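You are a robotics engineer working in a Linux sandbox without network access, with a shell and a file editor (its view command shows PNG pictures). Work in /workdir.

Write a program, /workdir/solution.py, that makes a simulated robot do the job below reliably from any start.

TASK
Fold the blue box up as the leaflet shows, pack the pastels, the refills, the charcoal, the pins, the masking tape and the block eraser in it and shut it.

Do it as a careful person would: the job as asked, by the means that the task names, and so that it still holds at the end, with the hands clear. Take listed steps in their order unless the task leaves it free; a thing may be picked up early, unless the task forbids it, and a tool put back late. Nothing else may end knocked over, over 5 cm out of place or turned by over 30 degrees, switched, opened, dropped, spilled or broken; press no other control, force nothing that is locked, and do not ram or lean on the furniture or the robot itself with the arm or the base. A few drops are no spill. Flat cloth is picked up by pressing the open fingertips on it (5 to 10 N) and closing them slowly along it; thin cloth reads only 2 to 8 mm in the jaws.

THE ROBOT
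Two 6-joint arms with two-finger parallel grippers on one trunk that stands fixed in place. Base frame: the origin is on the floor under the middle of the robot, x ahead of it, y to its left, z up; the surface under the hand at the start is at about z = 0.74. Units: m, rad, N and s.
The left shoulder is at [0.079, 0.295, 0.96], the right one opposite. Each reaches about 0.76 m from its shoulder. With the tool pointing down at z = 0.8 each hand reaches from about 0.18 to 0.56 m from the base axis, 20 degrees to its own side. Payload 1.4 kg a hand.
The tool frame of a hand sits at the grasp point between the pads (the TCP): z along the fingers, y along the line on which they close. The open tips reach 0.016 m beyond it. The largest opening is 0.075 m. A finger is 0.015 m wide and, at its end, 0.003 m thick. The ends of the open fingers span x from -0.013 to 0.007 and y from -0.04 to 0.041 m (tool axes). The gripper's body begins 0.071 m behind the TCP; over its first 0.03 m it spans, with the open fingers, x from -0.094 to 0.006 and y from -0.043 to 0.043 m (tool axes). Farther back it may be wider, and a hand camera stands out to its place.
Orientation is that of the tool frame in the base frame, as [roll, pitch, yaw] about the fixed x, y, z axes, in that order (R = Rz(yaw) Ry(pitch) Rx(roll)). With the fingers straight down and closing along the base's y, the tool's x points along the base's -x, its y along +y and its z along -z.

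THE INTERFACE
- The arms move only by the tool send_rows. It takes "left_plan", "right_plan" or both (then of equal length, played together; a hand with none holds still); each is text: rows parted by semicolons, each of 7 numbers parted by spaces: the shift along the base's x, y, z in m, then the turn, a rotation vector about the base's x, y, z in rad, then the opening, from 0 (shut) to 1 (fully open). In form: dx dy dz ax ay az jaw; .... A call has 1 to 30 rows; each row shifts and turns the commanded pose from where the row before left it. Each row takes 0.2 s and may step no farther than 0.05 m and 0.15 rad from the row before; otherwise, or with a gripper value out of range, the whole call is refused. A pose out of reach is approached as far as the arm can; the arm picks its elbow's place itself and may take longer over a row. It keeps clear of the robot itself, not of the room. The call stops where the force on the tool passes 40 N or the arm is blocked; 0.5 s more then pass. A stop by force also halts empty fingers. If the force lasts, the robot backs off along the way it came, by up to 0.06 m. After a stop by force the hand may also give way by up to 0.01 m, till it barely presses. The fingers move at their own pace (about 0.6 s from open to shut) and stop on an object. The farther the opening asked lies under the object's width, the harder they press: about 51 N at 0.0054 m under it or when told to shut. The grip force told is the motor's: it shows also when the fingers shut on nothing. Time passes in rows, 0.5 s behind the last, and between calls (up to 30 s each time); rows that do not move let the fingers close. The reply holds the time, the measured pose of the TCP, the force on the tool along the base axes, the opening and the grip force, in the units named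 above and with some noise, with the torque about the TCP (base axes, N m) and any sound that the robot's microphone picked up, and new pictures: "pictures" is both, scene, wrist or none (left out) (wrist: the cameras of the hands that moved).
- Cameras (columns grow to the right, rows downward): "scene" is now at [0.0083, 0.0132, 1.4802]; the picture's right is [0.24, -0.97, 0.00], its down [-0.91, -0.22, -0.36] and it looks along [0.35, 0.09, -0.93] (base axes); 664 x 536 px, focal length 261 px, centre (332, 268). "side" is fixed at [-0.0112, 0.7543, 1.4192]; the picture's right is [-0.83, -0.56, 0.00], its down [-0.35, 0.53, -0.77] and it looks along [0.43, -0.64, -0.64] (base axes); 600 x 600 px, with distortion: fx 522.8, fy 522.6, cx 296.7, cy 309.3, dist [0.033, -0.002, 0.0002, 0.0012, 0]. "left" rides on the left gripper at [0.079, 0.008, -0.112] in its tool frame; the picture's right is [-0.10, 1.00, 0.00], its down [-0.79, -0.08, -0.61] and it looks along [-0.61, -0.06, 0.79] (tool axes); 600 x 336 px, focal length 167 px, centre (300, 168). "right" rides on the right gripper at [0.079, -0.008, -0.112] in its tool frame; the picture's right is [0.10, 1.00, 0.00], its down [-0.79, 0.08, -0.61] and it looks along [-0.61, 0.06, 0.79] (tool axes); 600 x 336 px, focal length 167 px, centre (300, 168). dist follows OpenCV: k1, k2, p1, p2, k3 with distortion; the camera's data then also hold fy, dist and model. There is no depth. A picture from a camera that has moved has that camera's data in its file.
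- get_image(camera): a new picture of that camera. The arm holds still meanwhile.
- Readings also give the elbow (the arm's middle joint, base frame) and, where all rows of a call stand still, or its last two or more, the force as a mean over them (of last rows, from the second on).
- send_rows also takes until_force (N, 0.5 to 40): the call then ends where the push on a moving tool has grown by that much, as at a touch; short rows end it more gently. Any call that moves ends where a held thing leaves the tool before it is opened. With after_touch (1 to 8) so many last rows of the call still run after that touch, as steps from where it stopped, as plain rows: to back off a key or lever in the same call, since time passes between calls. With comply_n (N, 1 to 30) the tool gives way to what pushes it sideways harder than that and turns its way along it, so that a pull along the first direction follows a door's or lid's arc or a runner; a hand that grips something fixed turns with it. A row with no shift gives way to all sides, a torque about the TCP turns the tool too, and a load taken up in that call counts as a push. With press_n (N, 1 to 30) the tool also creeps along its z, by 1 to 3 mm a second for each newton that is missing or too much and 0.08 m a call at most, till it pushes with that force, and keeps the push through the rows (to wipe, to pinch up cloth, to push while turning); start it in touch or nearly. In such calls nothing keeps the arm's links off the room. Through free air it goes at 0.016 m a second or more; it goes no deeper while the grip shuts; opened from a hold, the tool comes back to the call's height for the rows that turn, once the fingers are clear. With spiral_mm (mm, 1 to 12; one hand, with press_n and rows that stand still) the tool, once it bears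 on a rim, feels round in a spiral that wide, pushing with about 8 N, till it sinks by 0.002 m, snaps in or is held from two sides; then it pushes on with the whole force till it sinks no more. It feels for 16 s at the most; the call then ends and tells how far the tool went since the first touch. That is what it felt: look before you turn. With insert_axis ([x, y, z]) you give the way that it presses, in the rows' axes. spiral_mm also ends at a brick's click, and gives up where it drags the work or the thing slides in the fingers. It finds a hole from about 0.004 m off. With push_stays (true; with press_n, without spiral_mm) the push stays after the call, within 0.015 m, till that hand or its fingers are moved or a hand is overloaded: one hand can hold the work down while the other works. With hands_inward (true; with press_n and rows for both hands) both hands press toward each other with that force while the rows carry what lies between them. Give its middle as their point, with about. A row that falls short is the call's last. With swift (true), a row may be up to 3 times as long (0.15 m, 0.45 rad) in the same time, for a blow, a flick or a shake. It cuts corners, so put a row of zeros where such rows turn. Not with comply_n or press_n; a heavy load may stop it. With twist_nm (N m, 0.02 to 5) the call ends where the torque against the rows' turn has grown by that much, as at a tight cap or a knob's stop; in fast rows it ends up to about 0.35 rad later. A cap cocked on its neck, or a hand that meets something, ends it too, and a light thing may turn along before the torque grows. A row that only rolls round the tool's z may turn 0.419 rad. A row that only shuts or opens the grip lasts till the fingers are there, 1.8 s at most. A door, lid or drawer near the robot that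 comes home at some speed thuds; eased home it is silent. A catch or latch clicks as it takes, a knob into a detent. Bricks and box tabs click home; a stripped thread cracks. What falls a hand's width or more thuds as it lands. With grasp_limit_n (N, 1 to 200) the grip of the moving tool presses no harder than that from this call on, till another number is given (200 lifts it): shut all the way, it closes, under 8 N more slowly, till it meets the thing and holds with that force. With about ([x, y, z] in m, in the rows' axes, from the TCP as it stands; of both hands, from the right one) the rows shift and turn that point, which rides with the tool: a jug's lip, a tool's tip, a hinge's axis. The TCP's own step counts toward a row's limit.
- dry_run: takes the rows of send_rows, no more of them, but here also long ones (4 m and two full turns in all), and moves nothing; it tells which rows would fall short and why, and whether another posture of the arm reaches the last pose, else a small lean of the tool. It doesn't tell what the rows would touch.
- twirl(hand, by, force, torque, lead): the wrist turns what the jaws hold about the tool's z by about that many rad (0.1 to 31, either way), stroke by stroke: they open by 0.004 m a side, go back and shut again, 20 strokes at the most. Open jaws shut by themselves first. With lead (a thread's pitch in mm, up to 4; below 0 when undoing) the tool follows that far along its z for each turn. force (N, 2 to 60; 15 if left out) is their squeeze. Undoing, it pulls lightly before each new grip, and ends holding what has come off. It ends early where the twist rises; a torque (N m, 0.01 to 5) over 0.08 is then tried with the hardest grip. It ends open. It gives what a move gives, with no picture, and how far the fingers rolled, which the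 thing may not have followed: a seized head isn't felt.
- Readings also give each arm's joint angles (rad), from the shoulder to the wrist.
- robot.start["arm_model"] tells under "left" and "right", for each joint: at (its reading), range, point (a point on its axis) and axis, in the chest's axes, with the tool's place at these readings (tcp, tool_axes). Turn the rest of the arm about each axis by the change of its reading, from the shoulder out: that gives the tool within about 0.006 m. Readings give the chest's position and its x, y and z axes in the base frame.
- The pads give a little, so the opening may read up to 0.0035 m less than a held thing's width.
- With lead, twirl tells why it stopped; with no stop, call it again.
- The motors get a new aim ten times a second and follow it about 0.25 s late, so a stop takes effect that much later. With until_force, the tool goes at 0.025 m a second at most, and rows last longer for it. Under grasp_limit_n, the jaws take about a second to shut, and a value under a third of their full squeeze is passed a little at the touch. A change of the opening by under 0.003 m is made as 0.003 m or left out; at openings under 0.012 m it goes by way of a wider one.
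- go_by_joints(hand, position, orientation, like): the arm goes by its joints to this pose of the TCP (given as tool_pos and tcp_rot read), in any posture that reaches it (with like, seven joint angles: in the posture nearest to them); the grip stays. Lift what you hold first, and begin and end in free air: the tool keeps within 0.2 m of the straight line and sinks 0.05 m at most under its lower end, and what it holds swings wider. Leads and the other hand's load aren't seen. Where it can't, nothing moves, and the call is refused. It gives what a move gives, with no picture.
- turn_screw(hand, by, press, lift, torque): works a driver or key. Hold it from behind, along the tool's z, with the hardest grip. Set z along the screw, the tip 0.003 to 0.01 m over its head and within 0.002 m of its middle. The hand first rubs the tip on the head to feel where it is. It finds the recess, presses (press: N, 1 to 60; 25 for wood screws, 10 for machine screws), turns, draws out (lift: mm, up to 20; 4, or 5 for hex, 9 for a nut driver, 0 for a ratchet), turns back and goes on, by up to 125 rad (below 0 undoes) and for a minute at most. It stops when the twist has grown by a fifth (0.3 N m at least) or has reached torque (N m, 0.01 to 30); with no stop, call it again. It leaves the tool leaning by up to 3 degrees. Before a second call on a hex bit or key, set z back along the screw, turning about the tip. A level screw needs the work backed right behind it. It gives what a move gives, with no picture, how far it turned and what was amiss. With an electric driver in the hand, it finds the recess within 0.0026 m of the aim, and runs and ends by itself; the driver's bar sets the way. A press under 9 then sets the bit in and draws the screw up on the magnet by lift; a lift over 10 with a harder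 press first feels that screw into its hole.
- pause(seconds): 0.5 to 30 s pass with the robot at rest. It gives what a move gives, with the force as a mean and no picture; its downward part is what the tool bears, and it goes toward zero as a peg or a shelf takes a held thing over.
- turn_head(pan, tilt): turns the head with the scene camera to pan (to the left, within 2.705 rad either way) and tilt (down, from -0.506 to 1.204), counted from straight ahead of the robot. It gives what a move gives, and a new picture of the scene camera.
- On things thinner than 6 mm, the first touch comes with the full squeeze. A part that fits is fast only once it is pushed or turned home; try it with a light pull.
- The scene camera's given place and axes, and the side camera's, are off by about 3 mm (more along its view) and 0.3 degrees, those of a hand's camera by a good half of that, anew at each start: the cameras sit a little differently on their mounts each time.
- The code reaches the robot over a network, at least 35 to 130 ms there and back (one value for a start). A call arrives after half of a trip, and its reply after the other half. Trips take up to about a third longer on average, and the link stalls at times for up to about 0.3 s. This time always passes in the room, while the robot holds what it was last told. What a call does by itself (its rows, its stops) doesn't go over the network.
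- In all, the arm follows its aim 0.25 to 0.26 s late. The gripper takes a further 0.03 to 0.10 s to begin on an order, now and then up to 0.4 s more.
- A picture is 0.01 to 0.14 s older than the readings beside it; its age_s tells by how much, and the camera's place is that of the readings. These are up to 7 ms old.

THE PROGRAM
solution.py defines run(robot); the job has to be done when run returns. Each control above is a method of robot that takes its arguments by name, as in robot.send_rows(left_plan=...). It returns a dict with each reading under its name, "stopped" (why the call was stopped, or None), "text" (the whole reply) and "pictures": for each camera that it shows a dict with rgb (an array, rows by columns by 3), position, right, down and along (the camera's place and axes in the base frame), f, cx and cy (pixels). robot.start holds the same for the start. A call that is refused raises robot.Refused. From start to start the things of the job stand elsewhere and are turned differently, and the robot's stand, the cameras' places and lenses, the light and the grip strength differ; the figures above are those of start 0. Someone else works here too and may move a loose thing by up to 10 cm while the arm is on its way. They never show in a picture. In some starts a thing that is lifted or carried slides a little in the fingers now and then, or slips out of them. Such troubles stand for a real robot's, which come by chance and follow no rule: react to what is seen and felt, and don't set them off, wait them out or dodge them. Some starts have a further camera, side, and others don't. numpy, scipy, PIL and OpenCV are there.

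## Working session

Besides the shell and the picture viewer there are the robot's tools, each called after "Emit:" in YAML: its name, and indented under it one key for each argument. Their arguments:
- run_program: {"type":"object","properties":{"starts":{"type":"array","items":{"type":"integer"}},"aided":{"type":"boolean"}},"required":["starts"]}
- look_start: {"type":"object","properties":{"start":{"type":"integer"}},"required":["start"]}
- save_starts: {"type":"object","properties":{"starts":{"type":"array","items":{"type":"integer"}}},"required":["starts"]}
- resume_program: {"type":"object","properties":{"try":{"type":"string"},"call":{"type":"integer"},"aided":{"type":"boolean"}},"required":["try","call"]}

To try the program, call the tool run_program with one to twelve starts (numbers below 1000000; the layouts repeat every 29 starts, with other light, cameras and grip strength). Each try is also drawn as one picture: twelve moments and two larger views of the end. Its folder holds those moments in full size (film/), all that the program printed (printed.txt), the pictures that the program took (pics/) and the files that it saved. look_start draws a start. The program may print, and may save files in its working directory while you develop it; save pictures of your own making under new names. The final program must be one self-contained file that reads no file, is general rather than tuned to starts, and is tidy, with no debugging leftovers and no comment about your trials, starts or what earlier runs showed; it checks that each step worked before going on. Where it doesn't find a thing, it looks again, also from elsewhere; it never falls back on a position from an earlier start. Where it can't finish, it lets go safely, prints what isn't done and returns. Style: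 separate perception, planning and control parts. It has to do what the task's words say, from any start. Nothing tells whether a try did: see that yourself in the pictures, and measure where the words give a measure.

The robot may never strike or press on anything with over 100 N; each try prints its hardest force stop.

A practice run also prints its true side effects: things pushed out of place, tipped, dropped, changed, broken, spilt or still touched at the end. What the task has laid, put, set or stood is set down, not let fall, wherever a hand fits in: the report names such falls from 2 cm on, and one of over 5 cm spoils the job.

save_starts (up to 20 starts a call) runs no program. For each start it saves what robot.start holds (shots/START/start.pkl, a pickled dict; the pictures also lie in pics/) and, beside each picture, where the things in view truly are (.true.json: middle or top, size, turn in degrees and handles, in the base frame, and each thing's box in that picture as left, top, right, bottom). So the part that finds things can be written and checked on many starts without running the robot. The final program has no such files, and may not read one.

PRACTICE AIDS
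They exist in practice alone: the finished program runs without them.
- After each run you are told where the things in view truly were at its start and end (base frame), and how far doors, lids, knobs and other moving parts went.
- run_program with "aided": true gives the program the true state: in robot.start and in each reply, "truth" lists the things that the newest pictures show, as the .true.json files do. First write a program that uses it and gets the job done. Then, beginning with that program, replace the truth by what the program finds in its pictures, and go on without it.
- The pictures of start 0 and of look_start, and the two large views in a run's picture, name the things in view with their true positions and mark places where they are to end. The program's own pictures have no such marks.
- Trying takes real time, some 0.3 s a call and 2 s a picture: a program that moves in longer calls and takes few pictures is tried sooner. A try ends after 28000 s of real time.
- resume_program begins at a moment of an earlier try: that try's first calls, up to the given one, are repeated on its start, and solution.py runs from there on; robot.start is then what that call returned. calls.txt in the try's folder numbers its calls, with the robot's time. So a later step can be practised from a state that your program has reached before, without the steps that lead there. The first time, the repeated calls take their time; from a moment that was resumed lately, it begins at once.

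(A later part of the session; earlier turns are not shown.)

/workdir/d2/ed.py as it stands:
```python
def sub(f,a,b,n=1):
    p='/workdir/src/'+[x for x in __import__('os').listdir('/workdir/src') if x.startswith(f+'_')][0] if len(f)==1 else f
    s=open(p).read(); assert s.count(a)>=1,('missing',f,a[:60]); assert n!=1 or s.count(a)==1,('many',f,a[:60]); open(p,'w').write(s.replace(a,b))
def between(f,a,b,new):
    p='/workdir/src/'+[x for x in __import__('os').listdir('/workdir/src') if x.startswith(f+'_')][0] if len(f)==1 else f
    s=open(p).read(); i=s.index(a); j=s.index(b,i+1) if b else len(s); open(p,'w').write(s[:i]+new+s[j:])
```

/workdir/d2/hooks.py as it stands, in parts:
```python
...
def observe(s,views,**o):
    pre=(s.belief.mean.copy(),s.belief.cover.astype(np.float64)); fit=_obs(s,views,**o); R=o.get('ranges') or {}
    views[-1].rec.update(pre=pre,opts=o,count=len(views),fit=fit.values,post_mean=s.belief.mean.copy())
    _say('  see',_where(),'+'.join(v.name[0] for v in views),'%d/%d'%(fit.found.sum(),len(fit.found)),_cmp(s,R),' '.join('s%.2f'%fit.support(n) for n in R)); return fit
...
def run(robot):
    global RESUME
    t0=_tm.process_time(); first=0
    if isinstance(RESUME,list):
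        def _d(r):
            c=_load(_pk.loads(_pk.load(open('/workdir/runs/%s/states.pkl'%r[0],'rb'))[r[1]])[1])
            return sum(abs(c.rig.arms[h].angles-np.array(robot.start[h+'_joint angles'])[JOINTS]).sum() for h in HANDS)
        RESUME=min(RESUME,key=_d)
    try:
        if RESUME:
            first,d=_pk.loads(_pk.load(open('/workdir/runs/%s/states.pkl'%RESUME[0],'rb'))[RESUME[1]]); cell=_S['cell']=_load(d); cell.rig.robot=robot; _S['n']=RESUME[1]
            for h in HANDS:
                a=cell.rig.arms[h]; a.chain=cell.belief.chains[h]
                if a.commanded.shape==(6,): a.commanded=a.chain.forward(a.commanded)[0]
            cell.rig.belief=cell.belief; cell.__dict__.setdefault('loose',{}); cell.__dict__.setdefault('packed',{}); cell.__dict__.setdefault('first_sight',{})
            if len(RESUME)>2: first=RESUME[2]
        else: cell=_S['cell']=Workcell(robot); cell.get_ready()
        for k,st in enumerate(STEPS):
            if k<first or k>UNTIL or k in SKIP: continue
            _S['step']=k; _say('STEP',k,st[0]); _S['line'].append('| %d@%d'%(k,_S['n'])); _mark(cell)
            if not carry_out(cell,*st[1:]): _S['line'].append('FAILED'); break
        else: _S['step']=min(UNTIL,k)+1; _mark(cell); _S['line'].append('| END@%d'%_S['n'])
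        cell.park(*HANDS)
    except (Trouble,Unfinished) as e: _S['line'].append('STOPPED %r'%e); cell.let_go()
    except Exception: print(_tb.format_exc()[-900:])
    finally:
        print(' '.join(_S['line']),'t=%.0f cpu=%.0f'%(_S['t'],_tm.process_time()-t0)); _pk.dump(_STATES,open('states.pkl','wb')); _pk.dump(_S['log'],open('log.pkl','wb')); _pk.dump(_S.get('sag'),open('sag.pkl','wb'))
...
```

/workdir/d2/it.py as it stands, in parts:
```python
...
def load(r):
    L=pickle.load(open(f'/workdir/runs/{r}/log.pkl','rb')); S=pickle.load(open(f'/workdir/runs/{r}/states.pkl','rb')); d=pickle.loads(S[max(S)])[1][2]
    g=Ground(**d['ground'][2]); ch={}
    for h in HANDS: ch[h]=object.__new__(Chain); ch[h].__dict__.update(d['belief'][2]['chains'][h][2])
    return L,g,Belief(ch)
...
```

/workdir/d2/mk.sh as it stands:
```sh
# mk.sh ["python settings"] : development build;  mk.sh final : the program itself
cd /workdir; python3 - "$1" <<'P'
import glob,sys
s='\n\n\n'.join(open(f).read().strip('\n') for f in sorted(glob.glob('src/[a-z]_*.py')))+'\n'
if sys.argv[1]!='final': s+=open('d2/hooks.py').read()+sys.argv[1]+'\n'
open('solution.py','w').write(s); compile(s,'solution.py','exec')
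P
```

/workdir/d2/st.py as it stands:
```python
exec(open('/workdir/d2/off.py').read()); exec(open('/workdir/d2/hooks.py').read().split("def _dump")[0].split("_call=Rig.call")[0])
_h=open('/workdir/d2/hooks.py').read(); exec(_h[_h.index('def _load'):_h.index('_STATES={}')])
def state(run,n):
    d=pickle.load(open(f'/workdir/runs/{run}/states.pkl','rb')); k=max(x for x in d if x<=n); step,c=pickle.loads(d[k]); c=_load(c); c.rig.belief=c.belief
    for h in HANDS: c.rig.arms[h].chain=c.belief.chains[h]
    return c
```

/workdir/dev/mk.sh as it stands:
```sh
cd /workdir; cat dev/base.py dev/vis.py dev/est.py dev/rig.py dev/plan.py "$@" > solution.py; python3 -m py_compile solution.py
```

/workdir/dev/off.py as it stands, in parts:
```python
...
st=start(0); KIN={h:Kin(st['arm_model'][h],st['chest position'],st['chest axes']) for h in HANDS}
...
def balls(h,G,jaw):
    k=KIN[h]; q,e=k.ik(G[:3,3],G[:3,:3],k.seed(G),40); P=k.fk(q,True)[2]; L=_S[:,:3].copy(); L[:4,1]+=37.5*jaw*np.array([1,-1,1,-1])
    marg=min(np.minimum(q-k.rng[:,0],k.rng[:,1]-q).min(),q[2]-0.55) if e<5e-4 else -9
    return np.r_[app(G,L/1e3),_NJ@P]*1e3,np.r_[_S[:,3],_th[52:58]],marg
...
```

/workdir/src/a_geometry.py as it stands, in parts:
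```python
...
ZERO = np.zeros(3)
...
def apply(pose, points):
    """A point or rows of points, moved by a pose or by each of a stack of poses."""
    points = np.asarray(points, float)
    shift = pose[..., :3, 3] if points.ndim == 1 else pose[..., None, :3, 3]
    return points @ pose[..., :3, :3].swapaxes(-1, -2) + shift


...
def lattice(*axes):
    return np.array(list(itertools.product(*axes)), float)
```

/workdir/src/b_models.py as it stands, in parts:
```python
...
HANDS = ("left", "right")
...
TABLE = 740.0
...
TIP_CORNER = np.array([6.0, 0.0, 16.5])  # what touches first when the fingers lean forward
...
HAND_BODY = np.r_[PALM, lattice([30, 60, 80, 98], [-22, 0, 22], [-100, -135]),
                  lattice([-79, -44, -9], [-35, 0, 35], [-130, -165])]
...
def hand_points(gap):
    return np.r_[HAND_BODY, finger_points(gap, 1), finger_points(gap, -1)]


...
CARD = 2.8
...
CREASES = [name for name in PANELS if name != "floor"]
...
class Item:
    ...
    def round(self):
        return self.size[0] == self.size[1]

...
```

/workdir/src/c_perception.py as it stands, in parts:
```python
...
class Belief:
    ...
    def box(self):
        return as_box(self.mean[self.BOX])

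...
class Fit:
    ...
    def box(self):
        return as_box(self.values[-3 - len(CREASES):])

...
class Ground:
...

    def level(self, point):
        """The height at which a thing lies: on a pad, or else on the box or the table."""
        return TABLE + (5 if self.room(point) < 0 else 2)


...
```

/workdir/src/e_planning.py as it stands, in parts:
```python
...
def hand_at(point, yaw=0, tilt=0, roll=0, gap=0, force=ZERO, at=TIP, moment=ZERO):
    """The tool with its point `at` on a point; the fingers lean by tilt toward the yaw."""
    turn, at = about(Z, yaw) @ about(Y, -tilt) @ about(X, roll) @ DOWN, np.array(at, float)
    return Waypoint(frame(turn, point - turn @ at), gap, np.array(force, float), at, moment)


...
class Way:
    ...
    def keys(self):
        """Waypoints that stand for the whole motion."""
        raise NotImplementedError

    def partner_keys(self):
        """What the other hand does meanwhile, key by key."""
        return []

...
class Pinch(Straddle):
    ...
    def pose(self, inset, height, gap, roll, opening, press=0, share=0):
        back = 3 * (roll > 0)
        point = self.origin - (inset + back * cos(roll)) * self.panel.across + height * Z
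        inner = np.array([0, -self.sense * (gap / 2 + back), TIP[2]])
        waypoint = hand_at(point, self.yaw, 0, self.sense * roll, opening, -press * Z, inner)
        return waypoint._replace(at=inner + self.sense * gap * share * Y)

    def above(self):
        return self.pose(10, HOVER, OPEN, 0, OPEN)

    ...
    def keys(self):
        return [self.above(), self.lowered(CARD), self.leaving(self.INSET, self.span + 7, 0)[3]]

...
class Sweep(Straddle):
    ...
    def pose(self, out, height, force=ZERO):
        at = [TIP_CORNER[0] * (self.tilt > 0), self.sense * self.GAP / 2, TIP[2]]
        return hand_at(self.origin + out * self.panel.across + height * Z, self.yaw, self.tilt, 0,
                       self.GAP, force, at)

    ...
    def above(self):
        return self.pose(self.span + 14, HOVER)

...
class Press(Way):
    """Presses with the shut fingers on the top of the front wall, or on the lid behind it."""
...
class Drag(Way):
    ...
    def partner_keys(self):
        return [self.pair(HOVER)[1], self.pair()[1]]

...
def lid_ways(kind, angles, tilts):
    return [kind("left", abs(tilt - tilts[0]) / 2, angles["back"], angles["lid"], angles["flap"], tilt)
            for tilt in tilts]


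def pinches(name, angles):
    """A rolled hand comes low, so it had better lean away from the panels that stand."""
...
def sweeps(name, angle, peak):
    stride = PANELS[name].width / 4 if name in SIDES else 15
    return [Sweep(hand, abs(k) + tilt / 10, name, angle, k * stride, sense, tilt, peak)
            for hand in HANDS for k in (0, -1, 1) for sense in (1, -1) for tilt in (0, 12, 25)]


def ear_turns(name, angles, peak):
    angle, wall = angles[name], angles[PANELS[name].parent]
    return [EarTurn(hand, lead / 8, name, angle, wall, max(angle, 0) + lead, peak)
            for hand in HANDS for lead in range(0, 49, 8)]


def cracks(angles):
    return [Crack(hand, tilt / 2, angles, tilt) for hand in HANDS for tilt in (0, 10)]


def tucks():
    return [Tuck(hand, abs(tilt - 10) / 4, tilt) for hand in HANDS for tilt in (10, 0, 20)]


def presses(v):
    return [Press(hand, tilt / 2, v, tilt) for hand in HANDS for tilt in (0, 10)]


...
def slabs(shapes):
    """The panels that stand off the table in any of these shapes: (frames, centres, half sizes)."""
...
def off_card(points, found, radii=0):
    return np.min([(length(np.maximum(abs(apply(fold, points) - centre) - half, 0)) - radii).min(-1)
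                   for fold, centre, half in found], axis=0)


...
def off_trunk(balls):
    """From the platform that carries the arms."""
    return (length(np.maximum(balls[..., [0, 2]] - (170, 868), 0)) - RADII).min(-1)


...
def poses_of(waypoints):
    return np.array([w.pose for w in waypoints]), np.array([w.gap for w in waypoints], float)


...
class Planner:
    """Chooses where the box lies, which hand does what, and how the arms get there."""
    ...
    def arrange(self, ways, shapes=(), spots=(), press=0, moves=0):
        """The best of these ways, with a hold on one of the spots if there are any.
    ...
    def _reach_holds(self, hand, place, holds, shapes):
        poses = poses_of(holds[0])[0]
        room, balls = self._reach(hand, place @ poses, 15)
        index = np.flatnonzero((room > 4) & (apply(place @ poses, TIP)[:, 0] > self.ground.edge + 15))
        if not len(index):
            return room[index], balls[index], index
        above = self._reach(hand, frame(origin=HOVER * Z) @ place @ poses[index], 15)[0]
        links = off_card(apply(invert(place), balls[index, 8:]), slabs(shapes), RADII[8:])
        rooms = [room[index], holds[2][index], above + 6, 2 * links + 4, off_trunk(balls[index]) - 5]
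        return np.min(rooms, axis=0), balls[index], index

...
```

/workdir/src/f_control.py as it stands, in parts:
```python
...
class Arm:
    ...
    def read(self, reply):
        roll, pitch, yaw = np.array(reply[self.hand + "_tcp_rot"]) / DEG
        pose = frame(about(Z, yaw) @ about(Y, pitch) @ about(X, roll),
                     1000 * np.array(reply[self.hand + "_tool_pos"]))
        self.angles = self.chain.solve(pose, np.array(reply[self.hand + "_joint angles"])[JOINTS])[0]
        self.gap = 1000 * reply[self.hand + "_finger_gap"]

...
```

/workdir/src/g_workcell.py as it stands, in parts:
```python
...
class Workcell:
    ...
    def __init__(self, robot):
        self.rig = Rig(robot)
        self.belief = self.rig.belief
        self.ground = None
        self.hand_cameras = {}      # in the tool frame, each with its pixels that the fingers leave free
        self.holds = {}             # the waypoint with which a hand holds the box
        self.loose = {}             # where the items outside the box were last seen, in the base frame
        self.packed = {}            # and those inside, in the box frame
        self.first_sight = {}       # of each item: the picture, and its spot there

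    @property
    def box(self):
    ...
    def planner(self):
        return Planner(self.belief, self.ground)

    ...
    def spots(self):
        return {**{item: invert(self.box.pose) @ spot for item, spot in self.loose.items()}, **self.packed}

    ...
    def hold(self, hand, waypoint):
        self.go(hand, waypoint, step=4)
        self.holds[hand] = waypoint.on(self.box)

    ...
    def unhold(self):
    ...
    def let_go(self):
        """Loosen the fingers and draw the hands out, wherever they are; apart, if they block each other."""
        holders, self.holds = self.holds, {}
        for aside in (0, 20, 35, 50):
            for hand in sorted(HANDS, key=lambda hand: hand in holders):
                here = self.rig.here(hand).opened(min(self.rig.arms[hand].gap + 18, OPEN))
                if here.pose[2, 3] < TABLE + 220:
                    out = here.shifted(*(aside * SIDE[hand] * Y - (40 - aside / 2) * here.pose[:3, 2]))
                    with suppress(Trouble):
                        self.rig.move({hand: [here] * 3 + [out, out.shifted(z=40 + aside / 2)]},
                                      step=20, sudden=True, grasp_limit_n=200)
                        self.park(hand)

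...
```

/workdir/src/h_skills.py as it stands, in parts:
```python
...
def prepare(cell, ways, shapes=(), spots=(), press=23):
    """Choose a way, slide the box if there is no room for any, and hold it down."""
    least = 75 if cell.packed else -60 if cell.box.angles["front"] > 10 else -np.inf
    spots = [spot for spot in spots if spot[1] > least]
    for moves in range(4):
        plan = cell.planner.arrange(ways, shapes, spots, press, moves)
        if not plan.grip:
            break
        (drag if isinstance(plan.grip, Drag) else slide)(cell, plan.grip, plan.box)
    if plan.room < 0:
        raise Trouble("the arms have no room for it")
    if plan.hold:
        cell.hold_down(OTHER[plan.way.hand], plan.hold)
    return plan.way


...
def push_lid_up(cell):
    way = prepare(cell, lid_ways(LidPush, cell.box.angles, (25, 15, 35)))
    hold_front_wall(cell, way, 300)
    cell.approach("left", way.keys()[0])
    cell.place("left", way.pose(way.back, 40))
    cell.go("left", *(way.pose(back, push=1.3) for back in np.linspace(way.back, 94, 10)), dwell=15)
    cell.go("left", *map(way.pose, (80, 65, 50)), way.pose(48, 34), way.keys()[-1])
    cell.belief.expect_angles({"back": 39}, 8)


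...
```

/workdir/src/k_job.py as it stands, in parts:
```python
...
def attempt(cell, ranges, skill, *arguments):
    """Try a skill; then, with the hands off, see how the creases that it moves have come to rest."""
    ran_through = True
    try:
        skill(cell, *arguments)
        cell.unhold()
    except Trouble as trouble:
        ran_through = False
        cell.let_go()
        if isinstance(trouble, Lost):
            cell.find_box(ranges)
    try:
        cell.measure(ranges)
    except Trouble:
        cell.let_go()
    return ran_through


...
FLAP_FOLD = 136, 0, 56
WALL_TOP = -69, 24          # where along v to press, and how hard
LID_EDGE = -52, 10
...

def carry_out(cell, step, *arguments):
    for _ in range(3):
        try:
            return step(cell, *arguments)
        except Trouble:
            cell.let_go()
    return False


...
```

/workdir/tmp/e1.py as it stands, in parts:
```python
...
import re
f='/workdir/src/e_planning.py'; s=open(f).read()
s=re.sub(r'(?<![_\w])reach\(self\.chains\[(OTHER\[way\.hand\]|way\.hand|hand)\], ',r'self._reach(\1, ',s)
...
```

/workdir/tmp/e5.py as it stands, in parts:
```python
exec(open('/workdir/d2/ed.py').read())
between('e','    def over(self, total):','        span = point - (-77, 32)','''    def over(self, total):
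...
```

View /workdir/runs/120_start204/film.png

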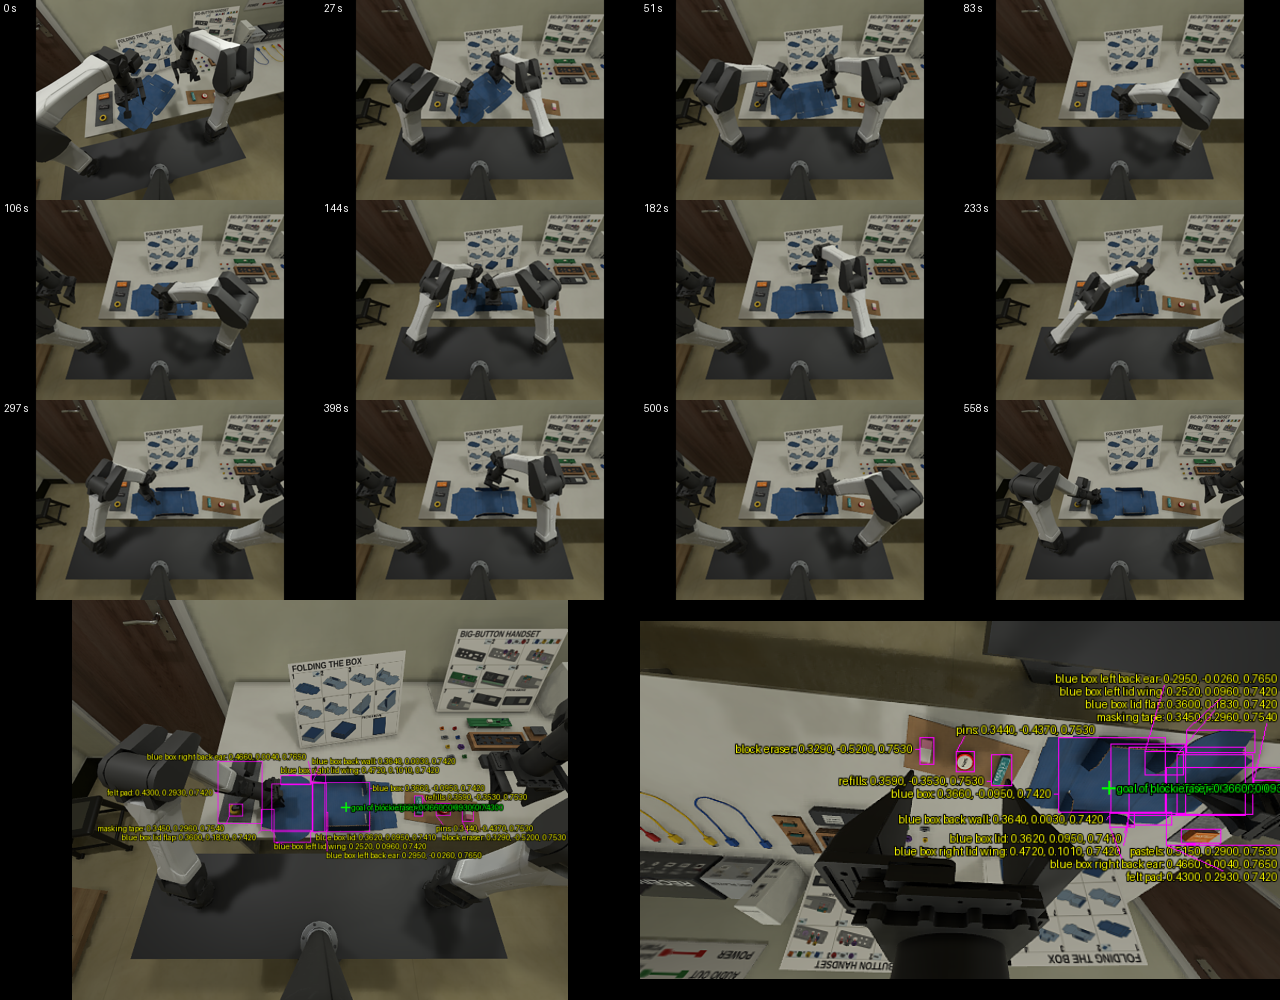

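```bash
cd /workdir; sed -n '/^class Tuck/,/^class WallGrip/p' src/e_planning.py; grep -h "sink press_home" runs/117_*/trace.txt runs/10[68]_*/trace.txt | awk '{print $3,$5,$7,$12,$13}' | paste - - | awk '{print $2,$3,$4,"->",$7,$8,$9,$10}' | grep -v "^.*,-5[0-9]," | column -c 200 | head -50
cat > tmp/t1.py <<'P'
exec(open('/workdir/d2/st.py').read())
A={n:0 for n in CREASES}; B={**A,'near':88,'far':88}
def low(ways):
    out={}
    for w in ways:
        k=w.keys()+w.partner_keys(); z=min(apply(x.pose,HAND_BODY)[:,2].min() for x in k)
        out[(getattr(w,'tilt',None),getattr(w,'roll',None))]=round(z)
    print(type(ways[0]).__name__,getattr(ways[0],'name',''),out)
for n in('near','inner','flap','far wing'): low(pinches(n,B if n!='near' else A))
for n in('near','flap','far wing'): low(sweeps(n,15,155))
low(ear_turns('near front ear',B,146)); low(cracks((3,5,16))); low(tucks())
for k,t in((LidLift,(25,15,35)),(LidPush,(25,15,35)),(LidClose,(0,10))): low(lid_ways(k,{**B,'back':0 if k is LidLift else 14 if k is LidPush else 38,'flap':70},t))
for t in(22,32,42,46,51): print(t,apply(hand_at(np.r_[0,0,CARD],0,t,0,15,ZERO,TIP_CORNER).pose,HAND_BODY)[:,2].min())
P
python3 tmp/t1.py
```

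```text
class Tuck(Way):
    """Rolls the front wall up and its inner wall over, and presses the tabs into the floor."""
    tilt: float
    OFFSET, ROLL = -8, 57

    def pose(self, point, gap, roll, force=(0, 0)):
        """The leading finger on a point."""
        return hand_at(np.r_[self.OFFSET, point], 0, self.tilt, roll, gap, np.r_[0, force], [0, gap / 2, TIP[2]])

    def behind(self, point, push=0):
        """The trailing finger on a point."""
        return self.pose(point + OPEN * direction(self.ROLL), OPEN, self.ROLL, (push, 0))

    def over(self, total):
        """The leading finger on the inner wall, the three creases adding up to a total."""
        push, press = (np.interp(total, [158, 180, 205, 230], values) for values in ([5, 4, 3, 1], [0, -3, -4, -4]))
        point = (-69, 52) + 33 * direction(180 - total) + CARD / 2 * direction(270 - total)
        span = point - (-77, 32)
        roll = np.clip(heading(span), 0, self.ROLL)
        return self.pose(point, span[0] / cos(roll), roll, (push, press))

    def clamp(self, height, press=0):
        return self.pose((-66, height), 9.5, -1, (0, -press)).opened(0)

    def start(self):
        return self.behind((-140, 14))

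    def raising(self):
        return [self.behind(point, push) for point, push in (
            ((-114, 13), 0), ((-99, 23), 2), ((-88, 31), 4), ((-77, 34), 5))]

    def rolling(self):
        return [self.over(total) for total in np.linspace(130, 230, 6)] + [
            self.pose((-51, 16), 25, -1), self.pose((-56, 13), 19.5, -1)]

    def keys(self):
        return [self.start().shifted(0, -10, 50), self.start(), *self.raising(), *self.rolling()[::2],
                self.clamp(86)]


@dataclass
class Press(Way):
    """Presses with the shut fingers on the top of the front wall, or on the lid behind it."""
    v: float
    tilt: float

    def pose(self, height=47, press=0):
        return hand_at([0, self.v, height], 0, self.tilt, 0, 0, -press * Z)

    def keys(self):
        return [self.pose(HOVER + 25), self.pose()]


@dataclass
class WallGrip(Way):
Pinch near {(None, 44): 69, (None, 37): 76}
Pinch inner {(None, 44): 68, (None, 37): 75}
Pinch flap {(None, 44): 66, (None, 37): 73}
Pinch far wing {(None, 44): 66, (None, 37): 74}
Sweep near {(0, None): 90, (12, None): 88, (25, None): 69}
Sweep flap {(0, None): 88, (12, None): 86, (25, None): 68}
Sweep far wing {(0, None): 88, (12, None): 86, (25, None): 68}
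EarTurn near front ear {(None, None): 116}
Crack  {(0, None): 48, (10, None): 48}
Tuck  {(10, None): 55, (0, None): 56, (20, None): 55}
LidLift  {(25, None): 71, (15, None): 84, (35, None): 48}
LidPush  {(25, None): 24, (15, None): 34, (35, None): 5}
LidClose  {(0, None): 41, (10, None): 40}
22 76.35311246276683
32 52.845030892768776
42 27.81635638310148
46 17.54843852731728
51 4.618397103264741bash: column: command not found
```

```bash
cd /workdir; grep -h "sink press_home" runs/117_*/trace.txt runs/10[68]_*/trace.txt | awk '{print $5,"F"$7,$12,$13}' | paste - - | grep -v "^[-0-9]*,-[45][0-9]," | awk '{print $1,$3,"->",$5,$6,$7,$8}' | sed 's/top=//g; s/inn=//g' | paste - - ; grep -h "LidPush\|LidLift\|LidClose" runs/117_*/trace.txt runs/10[68]_*/trace.txt | awk '{print $2,$7}' | sort | uniq -c; grep "STOP\|FORCE" runs/117_*/trace.txt | cut -c1-170
```

```text
2,-69,50.1 78.6 -> -0,-69,45.9 F27 90.8 88.3	2,-67,49.2 85.7 -> 0,-69,45.6 F28 92.0 88.6
2,-68,50.1 78.7 -> 0,-70,45.7 F27 90.4 88.7	1,-69,48.7 82.1 -> -0,-70,44.6 F24 93.8 86.7
2,-67,50.2 81.0 -> -0,-68,45.4 F28 91.1 88.0	1,-69,49.1 85.5 -> 1,-69,46.1 F26 93.4 87.2
1,-69,50.5 79.2 -> -2,-71,46.2 F27 90.6 88.6	2,-69,49.1 83.1 -> -1,-71,45.8 F26 88.1 92.4
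0,-66,45.0 84.6 -> -1,-58,27.7 F2 84.6 94.4	4,-70,49.2 86.4 -> 1,-71,45.5 F28 95.0 85.5
-1,-69,49.0 80.9 -> -4,-70,44.2 F26 90.7 88.5	-1,-71,48.2 89.0 -> -4,-73,44.4 F27 93.9 86.7
1,-71,49.0 82.3 -> -2,-73,45.1 F28 88.2 91.0	-1,-70,48.8 84.3 -> -4,-71,45.0 F28 94.7 85.8
1,-69,50.5 79.2 -> -1,-69,46.1 F28 89.8 89.3	2,-69,49.0 85.7 -> 1,-70,45.4 F26 94.0 86.5
2,-70,49.2 79.9 -> 1,-72,46.0 F26 82.3 96.8	2,-71,48.4 82.7 -> 0,-72,44.7 F27 90.4 90.2
3,-68,50.2 78.7 -> 1,-68,45.3 F28 91.2 87.9	2,-70,49.4 85.1 -> 0,-72,45.3 F28 91.6 89.0
3,-70,49.6 79.3 -> 0,-71,45.9 F26 83.2 95.9	2,-70,48.8 81.0 -> -0,-70,45.2 F27 92.6 87.9
1,-69,49.7 79.6 -> -1,-71,45.0 F27 89.9 89.2	1,-70,48.7 81.6 -> -1,-72,45.8 F27 81.6 97.4
2,-68,50.6 78.7 -> -1,-68,46.4 F25 90.8 88.4	2,-70,49.2 84.1 -> 2,-72,46.8 F26 85.6 94.2
2,-70,49.7 79.5 -> -1,-69,45.4 F25 87.0 92.1	3,-68,49.8 82.0 -> 1,-68,45.8 F25 92.3 88.3
2,-70,50.7 79.0 -> -1,-71,46.6 F28 90.1 90.5	1,-69,48.8 82.5 -> -1,-69,45.4 F27 84.6 96.0
1,-69,50.4 80.2 -> -1,-70,45.7 F26 93.3 85.8	2,-68,48.8 88.1 -> -1,-70,45.1 F29 88.1 91.0
2,-68,50.3 79.1 -> 0,-69,46.0 F27 90.5 88.6	2,-70,48.9 83.5 -> -1,-71,45.0 F26 93.0 87.5
2,-70,49.2 79.1 -> -1,-69,44.8 F27 85.2 93.9	5,-69,49.1 80.0 -> 4,-69,45.9 F24 84.2 95.1
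2,-69,49.8 80.8 -> 0,-70,45.5 F26 92.4 86.8	2,-69,48.3 88.9 -> 0,-70,44.9 F27 94.3 86.2
     18 LidClose tilt=0
      1 LidClose tilt=10
      2 LidLift tilt=15
     18 LidLift tilt=25
      1 LidPush tilt=15
     19 LidPush tilt=25
runs/117_start124/trace.txt:#279 STOP crack_strip:2619 stopped in row 18 (right hand): the held thing left the tool; the commanded pose is now the measured
runs/117_start124/trace.txt:#303 STOP tuck_strip:2651 stopped in row 16 (right hand): the held thing left the tool; the commanded pose is now the measured
runs/117_start150/trace.txt:#259 STOP crack_strip:2619 stopped in row 18 (right hand): the held thing left the tool; the commanded pose is now the measured
runs/117_start151/trace.txt:#357 STOP crack_strip:2619 stopped in row 18 (right hand): the held thing left the tool; the commanded pose is now the measured
runs/117_start151/trace.txt:#386 STOP tuck_strip:2658 stopped in row 4 (right hand): the held thing left the tool; the commanded pose is now the measured 
runs/117_start151/trace.txt:#423 STOP crack_strip:2619 stopped in row 18 (right hand): the held thing left the tool; the commanded pose is now the measured
runs/117_start151/trace.txt:#545 STOP sweep_over:2567 stopped in row 3 (left hand): the force on the tool passed its limit at 48 N (the readings are from 
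runs/117_start152/trace.txt:#286 STOP crack_strip:2619 stopped in row 18 (right hand): the held thing left the tool; the commanded pose is now the measured
runs/117_start172/trace.txt:#281 FORCE pinch_up:2551 {'left': [-12.0, 0.9, 33.8], 'right': [1.4, 0.4, 0.4]}
runs/117_start174/trace.txt:#82 STOP pinch_up:2551 stopped in row 10 (right hand): the force on the tool passed its limit at 47 N (the readings are fro
runs/117_start174/trace.txt:#113 STOP pinch_up:2551 stopped in row 10 (right hand): the force on the tool passed its limit at 46 N (the readings are fro
runs/117_start174/trace.txt:#386 STOP tuck_strip:2651 stopped in row 17 (right hand): the held thing left the tool; the commanded pose is now the measured
runs/117_start175/trace.txt:#330 STOP tuck_strip:2651 stopped in row 17 (right hand): the held thing left the tool; the commanded pose is now the measured
runs/117_start177/trace.txt:#56 STOP pinch_up:2551 stopped in row 10 (right hand): the force on the tool passed its limit at 44 N (the readings are fro
runs/117_start177/trace.txt:#315 STOP crack_strip:2621 stopped in row 3 (right hand): the held thing left the tool; the commanded pose is now the measured 
runs/117_start177/trace.txt:#345 STOP tuck_strip:2651 stopped in row 16 (right hand): the held thing left the tool; the commanded pose is now the measured
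runs/117_start177/trace.txt:#383 STOP crack_strip:2619 stopped in row 17 (right hand): the held thing left the tool; the commanded pose is now the measured
```

```bash
cd /workdir; python3 - <<'P'
exec(open('/workdir/d2/ed.py').read())
sub('e','''        rooms = [room[index], holds[2][index], above + 6, 2 * links + 4, off_trunk(balls[index]) - 5]
''','''        body = self.ground.clearance(apply(place @ poses[index], HAND_BODY)).min(1)
        rooms = [room[index], holds[2][index], above + 6, 2 * links + 4, off_trunk(balls[index]) - 5, body - 4]
''')
sub('c','''    def level(self, point):''','''    def clearance(self, points):
        """How far points keep from the other things, beside them or above."""
        return np.maximum(self.room(points), points[..., 2] - TABLE - 24)

    def level(self, point):''')
sub('h','lid_ways(LidPush, cell.box.angles, (25, 15, 35))','lid_ways(LidPush, cell.box.angles, (25, 15))')
P
cat > tmp/t1.py <<'P'
exec(open('/workdir/d2/st.py').read())
import re,glob,sys
src=open('/workdir/src/e_planning.py').read()
def holds_with(tilts):
    def _holds(spots, press, shapes):
        choices = lattice(range(len(spots)), range(-140, 141, 14), tilts)
        holds = [hand_at(np.r_[spots[int(k)], CARD], yaw, tilt, 0, 15, -press * Z, TIP_CORNER) for k, yaw, tilt in choices]
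        room = 2 * off_card(apply(poses_of(holds)[0], hand_points(15)), slabs(shapes)) + 4
        keep = room > 8
        return list(itertools.compress(holds, keep)), (choices @ [0.4, 0, 0.05])[keep], room[keep]
    Planner._holds=staticmethod(_holds)
class Got(Exception): pass
def prepare(cell, ways, shapes=(), spots=(), press=23):
    least = 75 if cell.packed else -60 if cell.box.angles["front"] > 10 else -np.inf
    raise Got(cell.planner.arrange(ways, shapes, [s for s in spots if s[1]>least], press, 0))
for r in sorted(glob.glob('/workdir/runs/117_*'))+['/workdir/runs/119_start204']:
    out=[]; seen=set()
    for m in re.finditer(r'=> @(\d+) (crack_strip|tuck_strip|turn_ear|sweep_over) (\(.*?\))',open(r+'/trace.txt').read()):
        args=eval(m[3].replace('np.float64','')+')'*(m[3].count('(')-1)); key=(m[2],args[:1])
        if key in seen: continue
        seen.add(key); c=state(r.split('/')[-1],int(m[1])); res=[]
        for tilts in((0,12,22,32,42,51),(0,12,22,32,40,47)):
            holds_with(tilts)
            try: globals()[m[2]](c,*args)
            except Got as g:
                p=g.args[0]; res.append('%.0f/t%.0f%s'%(p.room,np.degrees(np.arccos(-p.hold.pose[2,2])),'M' if p.grip else ''))
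        if any('t5' in x or 't4' in x for x in res) or res[0]!=res[1]: out.append(m[2][:2]+(''.join(w[0] for w in args[0].split()) if args else '')+' '+'>'.join(res))
    print(r[-3:],' | '.join(out),flush=True)
P
export OMP_NUM_THREADS=1 OPENBLAS_NUM_THREADS=1; time python3 tmp/t1.py
```

```text
124 tunbe 20/t51>20/t32 | tufbe 20/t42>20/t40 | cr 16/t51>13/t47 | tu 20/t42>20/t40
150 tufbe 20/t42>20/t40 | cr 17/t51>14/t47 | tu 20/t32>20/t40
151 tufbe 20/t42>20/t40 | cr 20/t51M>11/t47M | tu 20/t42>20/t47
152 tunbe 20/t32>20/t40 | tufbe 18/t42>18/t40 | cr 18/t51>19/t47M | tu 20/t42>20/t47
172 swf 20/t0>20/t47 | tufbe 20/t42>20/t40 | cr 20/t51M>8/t47M | tu 20/t32>20/t40
174 tufbe 20/t42>19/t47 | cr 15/t51M>6/t47M | tu 20/t42>20/t47 | swfw 20/t51>20/t0
175 tufbe 20/t51>20/t47 | cr 15/t51>13/t47M | tu 20/t42>20/t47
177 tufbe 20/t42M>20/t40M | cr 16/t51>12/t47M | tu 20/t32M>20/t47M
204 tufbe 20/t51>20/t40
real	5m16.700s
user	5m8.665s
sys	0m5.767s
```

```bash
cd /workdir; python3 - <<'P'
exec(open('/workdir/d2/ed.py').read())
sub('e','''        body = self.ground.clearance(apply(place @ poses[index], HAND_BODY)).min(1)
        rooms = [room[index], holds[2][index], above + 6, 2 * links + 4, off_trunk(balls[index]) - 5, body - 4]
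''','''        body = apply(place @ poses[index], HAND_BODY)
        rooms = [room[index], holds[2][index], above + 6, 2 * links + 4, off_trunk(balls[index]) - 5,
                 self.ground.clearance(body).min(1) - 4, body[..., 2].min(1) - TABLE + 12]
''')
sub('e','''    v: float
    tilt: float

    def pose(self, height=47, press=0):
        return hand_at([0, self.v, height], 0, self.tilt, 0, 0, -press * Z)
''','''    v: float
    yaw: float
    tilt: float

    def pose(self, height=47, press=0):
        return hand_at([0, self.v, height], self.yaw, self.tilt, 0, 0, -press * Z)
''')
sub('e','''    return [Press(hand, tilt / 2, v, tilt) for hand in HANDS for tilt in (0, 10)]
''','''    """Fingertips that lie across the narrow wall are the least likely to miss it."""
    return [Press(hand, cost, v, yaw, tilt) for hand in HANDS
            for cost, yaw, tilt in ((0, 90, 0), (1, -90, 0), (7, 0, 0), (12, 0, 10))]
''')
sub('k','WALL_TOP = -69, 24 ','WALL_TOP = -67, 24 ')
sub('g','''        self.first_sight = {}       # of each item: the picture, and its spot there
''','''        self.first_sight = {}       # of each item: the picture, and its spot there
        self.setbacks = 0           # how many attempts in a row were broken off
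''')
sub('g','''        holders, self.holds = self.holds, {}
''','''        holders, self.holds = self.holds, {}
        self.setbacks += 1
''')
sub('h','''    for moves in range(4):
''','''    if cell.setbacks > 1:       # what has failed twice is better done another way
        chance = np.random.default_rng(cell.setbacks)
        ways = [replace(way, cost=way.cost + chance.uniform(0, 10)) for way in ways]
        chance.shuffle(spots)
    for moves in range(4):
''')
sub('k','''        cell.unhold()
    except Trouble as trouble:
        ran_through''','''        cell.unhold()
        cell.setbacks = 0
    except Trouble as trouble:
        ran_through''')
sub('k','''def carry_out(cell, step, *arguments):
''','''def carry_out(cell, step, *arguments):
    cell.setbacks = 0
''')
P
sed -i "s/cell.__dict__.setdefault('loose',{});/cell.__dict__.setdefault('loose',{}); cell.__dict__.setdefault('setbacks',0);/" d2/hooks.py
grep -n "sink press_home" runs/117_*/trace.txt runs/10[68]_*/trace.txt | grep "F 2[0-9]" | grep "top=8[0-5]" | cut -c1-140; grep -n "=> .*press_home" runs/106_start113/trace.txt runs/106_start119/trace.txt runs/108_start137/trace.txt runs/108_start148/trace.txt | cut -c1-90
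```

```text
runs/106_start113/trace.txt:115:#294   sink press_home:2653 tip 1,-72,46.0 F 26 G 40 g 0.0 top=82.3 inn=96.8 lid=None
runs/106_start115/trace.txt:99:#262   sink press_home:2653 tip 0,-71,45.9 F 26 G 40 g 0.0 top=83.2 inn=95.9 lid=None
runs/106_start118/trace.txt:266:#647   sink press_home:2653 tip -1,-72,45.8 F 27 G 39 g 0.0 top=81.6 inn=97.4 lid=94.0
runs/106_start119/trace.txt:284:#673   sink press_home:2653 tip 2,-72,46.8 F 26 G 38 g 0.0 top=85.6 inn=94.2 lid=93.8
runs/108_start122/trace.txt:324:#857   sink press_home:2655 tip -1,-69,45.4 F 27 G 37 g 0.0 top=84.6 inn=96.0 lid=91.7
runs/108_start143/trace.txt:135:#398   sink press_home:2655 tip -1,-69,44.8 F 27 G 42 g 0.0 top=85.2 inn=93.9 lid=None
runs/108_start143/trace.txt:281:#734   sink press_home:2655 tip 4,-69,45.9 F 24 G 43 g 0.0 top=84.2 inn=95.1 lid=93.9
runs/106_start113/trace.txt:117:#297 => @285 press_home (-69, 24) box 395,-59,-3 (err 0.3,
runs/106_start113/trace.txt:274:#630 => @619 press_home (-52, 10) box 399,-85,-6 (err 0.1,
runs/106_start113/trace.txt:281:#645 => @630 press_home (-69, 24) box 398,-85,-6 (err -0.6
runs/106_start119/trace.txt:144:#353 => @340 press_home (-69, 24) box 357,-107,15 (err 6.1
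runs/106_start119/trace.txt:280:#664 => @650 press_home (-52, 10) box 368,-92,-2 (err 2.8,
runs/106_start119/trace.txt:286:#677 => @664 press_home (-69, 24) box 369,-93,-1 (err 4.4,
runs/108_start137/trace.txt:145:#406 => @392 press_home (-69, 24) box 367,-30,3 (err 9.0,-
runs/108_start137/trace.txt:281:#708 => @697 press_home (-52, 10) box 356,-93,-0 (err 7.6,
runs/108_start137/trace.txt:287:#720 => @708 press_home (-69, 24) box 359,-91,-0 (err 10.8
runs/108_start148/trace.txt:168:#500 => @486 press_home (-69, 24) box 379,-85,-0 (err 2.3,
runs/108_start148/trace.txt:311:#820 => @808 press_home (-52, 10) box 374,-111,-2 (err 2.0
runs/108_start148/trace.txt:317:#831 => @820 press_home (-69, 24) box 374,-106,-2 (err 1.7
```

```bash
cd /workdir; grep "=> .*press_home (-69" runs/106_start11[58]/trace.txt runs/108_start1{43,22}/trace.txt | cut -c1-80
cat > tmp/x1.py <<'P'
AID=False
RESUME=[('106_start113',285,0),('106_start115',253,0),('106_start118',638,0),('108_start143',725,0),('108_start122',848,0)]
import pickle as _p
def _near(run,n): return max(k for k in _p.load(open('/workdir/runs/%s/states.pkl'%run,'rb')) if k<=n)
RESUME=[(r,_near(r,n+3),k) for r,n,k in RESUME]
STEPS=[('x',lambda c:attempt(c,{"front":(30,90,15)},press_home,*WALL_TOP))]
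P
bash d2/mk.sh "$(cat tmp/x1.py)"; python3 -c "import solution; print(solution.RESUME)" && echo ok
```

```text
runs/106_start115/trace.txt:#265 => @252 press_home (-69, 24) box 403,-152,-8 (e
runs/106_start115/trace.txt:#584 => @573 press_home (-69, 24) box 385,-131,6 (er
runs/106_start118/trace.txt:#294 => @282 press_home (-69, 24) box 470,-167,-7 (e
runs/106_start118/trace.txt:#651 => @637 press_home (-69, 24) box 366,-40,-5 (er
runs/108_start143/trace.txt:#402 => @387 press_home (-69, 24) box 378,-17,24 (er
runs/108_start143/trace.txt:#737 => @724 press_home (-69, 24) box 385,-76,7 (err
runs/108_start122/trace.txt:#530 => @517 press_home (-69, 24) box 382,-49,-1 (er
runs/108_start122/trace.txt:#860 => @847 press_home (-69, 24) box 383,-77,7 (err
[('106_start113', 285, 0), ('106_start115', 252, 0), ('106_start118', 637, 0), ('108_start143', 724, 0), ('108_start122', 847, 0)]
ok
```

Emit:
resume_program:
  try: "106_start113"
  call: 285
  aided: true

```text
start 113: the program ran to its end; ended at 667 s after 15 calls; force stops 0; side effects: none; picture: runs/121_start113/film.png
truly, at the start (base frame, m): blue box middle [0.393, -0.101, 0.741], turned -8.0 degrees; pastels middle [0.433, 0.326, 0.753], turned 96.0 degrees; blue box inside top [0.393, -0.099, 0.743], turned -8.0 degrees; refills middle [0.447, -0.373, 0.753], turned -104.0 degrees; charcoal middle [0.348, 0.323, 0.753], turned 86.0 degrees; pins middle [0.528, -0.4, 0.753], turned -114.0 degrees; masking tape middle [0.263, 0.32, 0.754], turned 95.0 degrees; block eraser middle [0.608, -0.426, 0.753], turned -105.0 degrees; blue box left lid wing middle [0.309, 0.105, 0.741], turned to 0.0 degrees (shut 90.0, open 0.0); blue box left back ear middle [0.286, 0.011, 0.741],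 turned to 0.0 degrees (shut 90.0, open 0.0); blue box left front ear middle [0.26, -0.184, 0.741], turned to -0.0 degrees (shut 90.0, open 0.0); blue box left side middle [0.273, -0.085, 0.741], turned to 0.0 degrees (shut 90.0, open 0.0); blue box front wall middle [0.38, -0.198, 0.741], turned to -0.0 degrees (shut 90.0, open 0.0); blue box lid middle [0.417, 0.088, 0.741], turned to 0.0 degrees (shut 90.0, open 0.0); blue box wall top middle [0.376, -0.225, 0.741], turned to -0.0 degrees (shut 90.0, open 0.0); blue box back wall middle [0.405, -0.004, 0.741], turned to -0.0 degrees (shut 90.0, open 0.0)
truly, at the end (base frame, m): blue box middle [0.394, -0.058, 0.742], turned -4.0 degrees; pastels middle [0.433, 0.326, 0.753], turned 96.0 degrees; blue box inside top [0.395, -0.056, 0.743], turned -4.0 degrees; refills middle [0.447, -0.373, 0.753], turned -104.0 degrees; charcoal middle [0.348, 0.323, 0.753], turned 86.0 degrees; pins middle [0.528, -0.4, 0.753], turned -114.0 degrees; masking tape middle [0.263, 0.32, 0.754], turned 95.0 degrees; block eraser middle [0.608, -0.426, 0.753], turned -105.0 degrees; felt pad middle [0.348, 0.323, 0.742], turned 92.0 degrees; cork pad middle [0.528, -0.4, 0.742], turned -108.0 degrees; blue box lid flap middle [0.413, 0.22, 0.742], turned to 0.0 degrees (shut 90.0, open 0.0); rocker button middle [0.53, -0.53, 0.748], turned -90.0 degrees; blue box left front ear middle [0.322, -0.124, 0.765], turned to 89.6 degrees (shut 90.0, open 0.0); square button middle [0.53, -0.585, 0.748], turned -90.0 degrees; blue box wall top middle [0.39, -0.129, 0.788], turned to 91.3 degrees (shut 90.0, open 0.0); blue box left lid wing middle [0.298, 0.142, 0.742], turned to 0.2 degrees (shut 90.0, open 0.0)
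truly, parts that move: blue box left lid wing turns from 90 (shut) to 0 (open) degrees: 0 at the start, 0 to 0.2 on the way, 0.2 at the end; blue box left back ear turns from 90 (shut) to 0 (open) degrees: 0 at the start, -23.4 to 156.4 on the way, 89.5 at the end; blue box left front ear turns from 90 (shut) to 0 (open) degrees: -0 at the start, -23.1 to 145.2 on the way, 89.6 at the end; blue box left side turns from 90 (shut) to 0 (open) degrees: 0 at the start, 0 to 146.5 on the way, 89.3 at the end; blue box front wall turns from 90 (shut) to 0 (open) degrees: -0 at the start, -0.3 to 90.5 on the way, 89.4 at the end; blue box lid turns from 90 (shut) to 0 (open) degrees: 0 at the start, -0.1 to 1.4 on the way, -0.1 at the end; blue box wall top turns from 90 (shut) to 0 (open) degrees: -0 at the start, -8.2 to 108.9 on the way, 91.3 at the end; blue box back wall turns from 90 (shut) to 0 (open) degrees: -0 at the start, -1.5 to 1.3 on the way, 0 at the end
| 0@285 pr:90 | END@299 t=667 cpu=1
```

Emit:
resume_program:
  try: "106_start118"
  call: 637
  aided: true

```text
start 118: the program ran to its end; ended at 1390 s after 14 calls; force stops 0; side effects: none; picture: runs/122_start118/film.png
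truly, at the start (base frame, m): blue box middle [0.443, -0.15, 0.741], turned 36.0 degrees; pastels middle [0.52, 0.209, 0.753], turned 96.0 degrees; blue box inside top [0.442, -0.148, 0.743], turned 36.0 degrees; refills middle [0.479, -0.407, 0.753], turned -174.0 degrees; charcoal middle [0.435, 0.207, 0.753], turned 86.0 degrees; pins middle [0.481, -0.492, 0.753], turned 176.0 degrees; masking tape middle [0.35, 0.204, 0.754], turned 95.0 degrees; block eraser middle [0.484, -0.577, 0.753], turned -175.0 degrees; blue box left front ear middle [0.405, -0.301, 0.741], turned to -0.0 degrees (shut 90.0, open 0.0); blue box left side middle [0.346, -0.22, 0.741], turned to 0.0 degrees (shut 90.0, open 0.0); blue box front wall middle [0.5, -0.228, 0.741], turned to -0.0 degrees (shut 90.0, open 0.0); blue box wall top middle [0.516, -0.25, 0.741], turned to -0.0 degrees (shut 90.0, open 0.0); blue box inner wall middle [0.532, -0.271, 0.741], turned to -0.0 degrees (shut 90.0, open 0.0); blue box left back ear middle [0.288, -0.142, 0.741], turned to 0.0 degrees (shut 90.0, open 0.0); cork pad middle [0.481, -0.492, 0.742], turned -178.0 degrees; felt pad middle [0.435, 0.207, 0.742], turned 92.0 degrees
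truly, at the end (base frame, m): blue box middle [0.365, -0.044, 0.741], turned -5.0 degrees; pastels middle [0.323, -0.018, 0.751], turned 177.0 degrees; blue box inside top [0.365, -0.043, 0.743], turned -5.0 degrees; refills middle [0.402, -0.067, 0.751], turned 175.0 degrees; charcoal middle [0.322, -0.07, 0.751], turned -4.0 degrees; pins middle [0.424, -0.024, 0.751], turned 170.0 degrees; masking tape middle [0.382, -0.015, 0.752], turned 29.0 degrees; block eraser middle [0.402, -0.094, 0.751], turned -6.0 degrees; cork pad middle [0.481, -0.492, 0.742], turned -179.0 degrees; felt pad middle [0.435, 0.208, 0.742], turned 91.0 degrees; blue box wall top middle [0.358, -0.115, 0.789], turned to 88.4 degrees (shut 90.0, open 0.0); blue box left front ear middle [0.291, -0.109, 0.765], turned to 89.6 degrees (shut 90.0, open 0.0); blue box front wall middle [0.358, -0.118, 0.765], turned to 89.4 degrees (shut 90.0, open 0.0); blue box inner wall middle [0.359, -0.111, 0.766], turned to 90.7 degrees (shut 90.0, open 0.0); blue box lid flap middle [0.359, -0.107, 0.77], turned to 87.0 degrees (shut 90.0, open 0.0); rocker button middle [0.58, -0.58, 0.748], turned -90.0 degrees
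truly, parts that move: blue box left front ear turns from 90 (shut) to 0 (open) degrees: -0 at the start, -20.9 to 145.9 on the way, 89.6 at the end; blue box left side turns from 90 (shut) to 0 (open) degrees: 0 at the start, 0 to 145.6 on the way, 89.6 at the end; blue box front wall turns from 90 (shut) to 0 (open) degrees: -0 at the start, -0.3 to 90.5 on the way, 89.4 at the end; blue box wall top turns from 90 (shut) to 0 (open) degrees: -0 at the start, -6.6 to 95.3 on the way, 88.4 at the end; blue box inner wall turns from 90 (shut) to 0 (open) degrees: -0 at the start, -0 to 110.8 on the way, 90.7 at the end; blue box left back ear turns from 90 (shut) to 0 (open) degrees: 0 at the start, -21.2 to 155.9 on the way, 89.5 at the end; blue box lid turns from 90 (shut) to 0 (open) degrees: -0 at the start, -0.5 to 94.1 on the way, 92.6 at the end; blue box back wall turns from 90 (shut) to 0 (open) degrees: -0 at the start, -3 to 90.6 on the way, 87.4 at the end
| 0@637 pr:90 | END@650 t=1390 cpu=2
```

Emit:
resume_program:
  try: "108_start143"
  call: 724
  aided: true

```text
start 143: the program ran to its end; ended at 1537 s after 13 calls; force stops 0; side effects: none; picture: runs/123_start143/film.png
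truly, at the start (base frame, m): blue box middle [0.437, 0.067, 0.741], turned -6.0 degrees; pastels middle [0.503, 0.459, 0.753], turned -117.0 degrees; blue box inside top [0.437, 0.068, 0.743], turned -6.0 degrees; refills middle [0.35, -0.376, 0.753], turned -4.0 degrees; charcoal middle [0.576, 0.414, 0.753], turned -127.0 degrees; pins middle [0.362, -0.291, 0.753], turned -14.0 degrees; masking tape middle [0.648, 0.37, 0.754], turned -118.0 degrees; block eraser middle [0.374, -0.207, 0.753], turned -5.0 degrees; blue box left back ear middle [0.328, 0.177, 0.741], turned to 0.0 degrees (shut 90.0, open 0.0); blue box left front ear middle [0.306, -0.019, 0.741], turned to -0.0 degrees (shut 90.0, open 0.0); blue box left side middle [0.317, 0.08, 0.741], turned to 0.0 degrees (shut 90.0, open 0.0); blue box left lid wing middle [0.349, 0.271, 0.741], turned to 0.0 degrees (shut 90.0, open 0.0); blue box back wall middle [0.448, 0.164, 0.741], turned to -0.0 degrees (shut 90.0, open 0.0); blue box inner wall middle [0.42, -0.083, 0.741], turned to 0.0 degrees (shut 90.0, open 0.0); blue box wall top middle [0.423, -0.057, 0.741], turned to -0.0 degrees (shut 90.0, open 0.0); blue box front wall middle [0.426, -0.03, 0.741], turned to -0.0 degrees (shut 90.0, open 0.0)
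truly, at the end (base frame, m): blue box middle [0.383, -0.072, 0.741], turned 7.0 degrees; pastels middle [0.333, -0.053, 0.751], turned -172.0 degrees; blue box inside top [0.382, -0.071, 0.743], turned 7.0 degrees; refills middle [0.425, -0.086, 0.751], turned 8.0 degrees; charcoal middle [0.34, -0.105, 0.751], turned -174.0 degrees; pins middle [0.44, -0.039, 0.751], turned -37.0 degrees; masking tape middle [0.393, -0.033, 0.752], turned -111.0 degrees; block eraser middle [0.431, -0.112, 0.751], turned 8.0 degrees; cork pad middle [0.362, -0.293, 0.742], turned -8.0 degrees; blue box left front ear middle [0.324, -0.151, 0.765], turned to 89.6 degrees (shut 90.0, open 0.0); blue box wall top middle [0.391, -0.143, 0.789], turned to 79.5 degrees (shut 90.0, open 0.0); blue box front wall middle [0.392, -0.146, 0.765], turned to 89.5 degrees (shut 90.0, open 0.0); blue box inner wall middle [0.391, -0.139, 0.767], turned to 99.5 degrees (shut 90.0, open 0.0); blue box lid flap middle [0.39, -0.135, 0.763], turned to 84.4 degrees (shut 90.0, open 0.0); felt pad middle [0.576, 0.414, 0.742], turned -121.0 degrees; handset back shell middle [0.553, -0.59, 0.75], turned -90.0 degrees
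truly, parts that move: blue box left back ear turns from 90 (shut) to 0 (open) degrees: 0 at the start, -16.4 to 157.1 on the way, 89.4 at the end; blue box left front ear turns from 90 (shut) to 0 (open) degrees: -0 at the start, -16.1 to 145.9 on the way, 89.6 at the end; blue box left side turns from 90 (shut) to 0 (open) degrees: 0 at the start, 0 to 143.7 on the way, 88.9 at the end; blue box left lid wing turns from 90 (shut) to 0 (open) degrees: 0 at the start, 0 to 152.1 on the way, 88.3 at the end; blue box back wall turns from 90 (shut) to 0 (open) degrees: -0 at the start, -3 to 90.6 on the way, 87.4 at the end; blue box inner wall turns from 90 (shut) to 0 (open) degrees: 0 at the start, -1.7 to 111.1 on the way, 99.5 at the end; blue box wall top turns from 90 (shut) to 0 (open) degrees: -0 at the start, -4.5 to 100.6 on the way, 79.5 at the end; blue box front wall turns from 90 (shut) to 0 (open) degrees: -0 at the start, -0.5 to 90.5 on the way, 89.5 at the end
| 0@724 [Trouble the wall is not between the fingers] pr:90 FAILED t=1537 cpu=7
```

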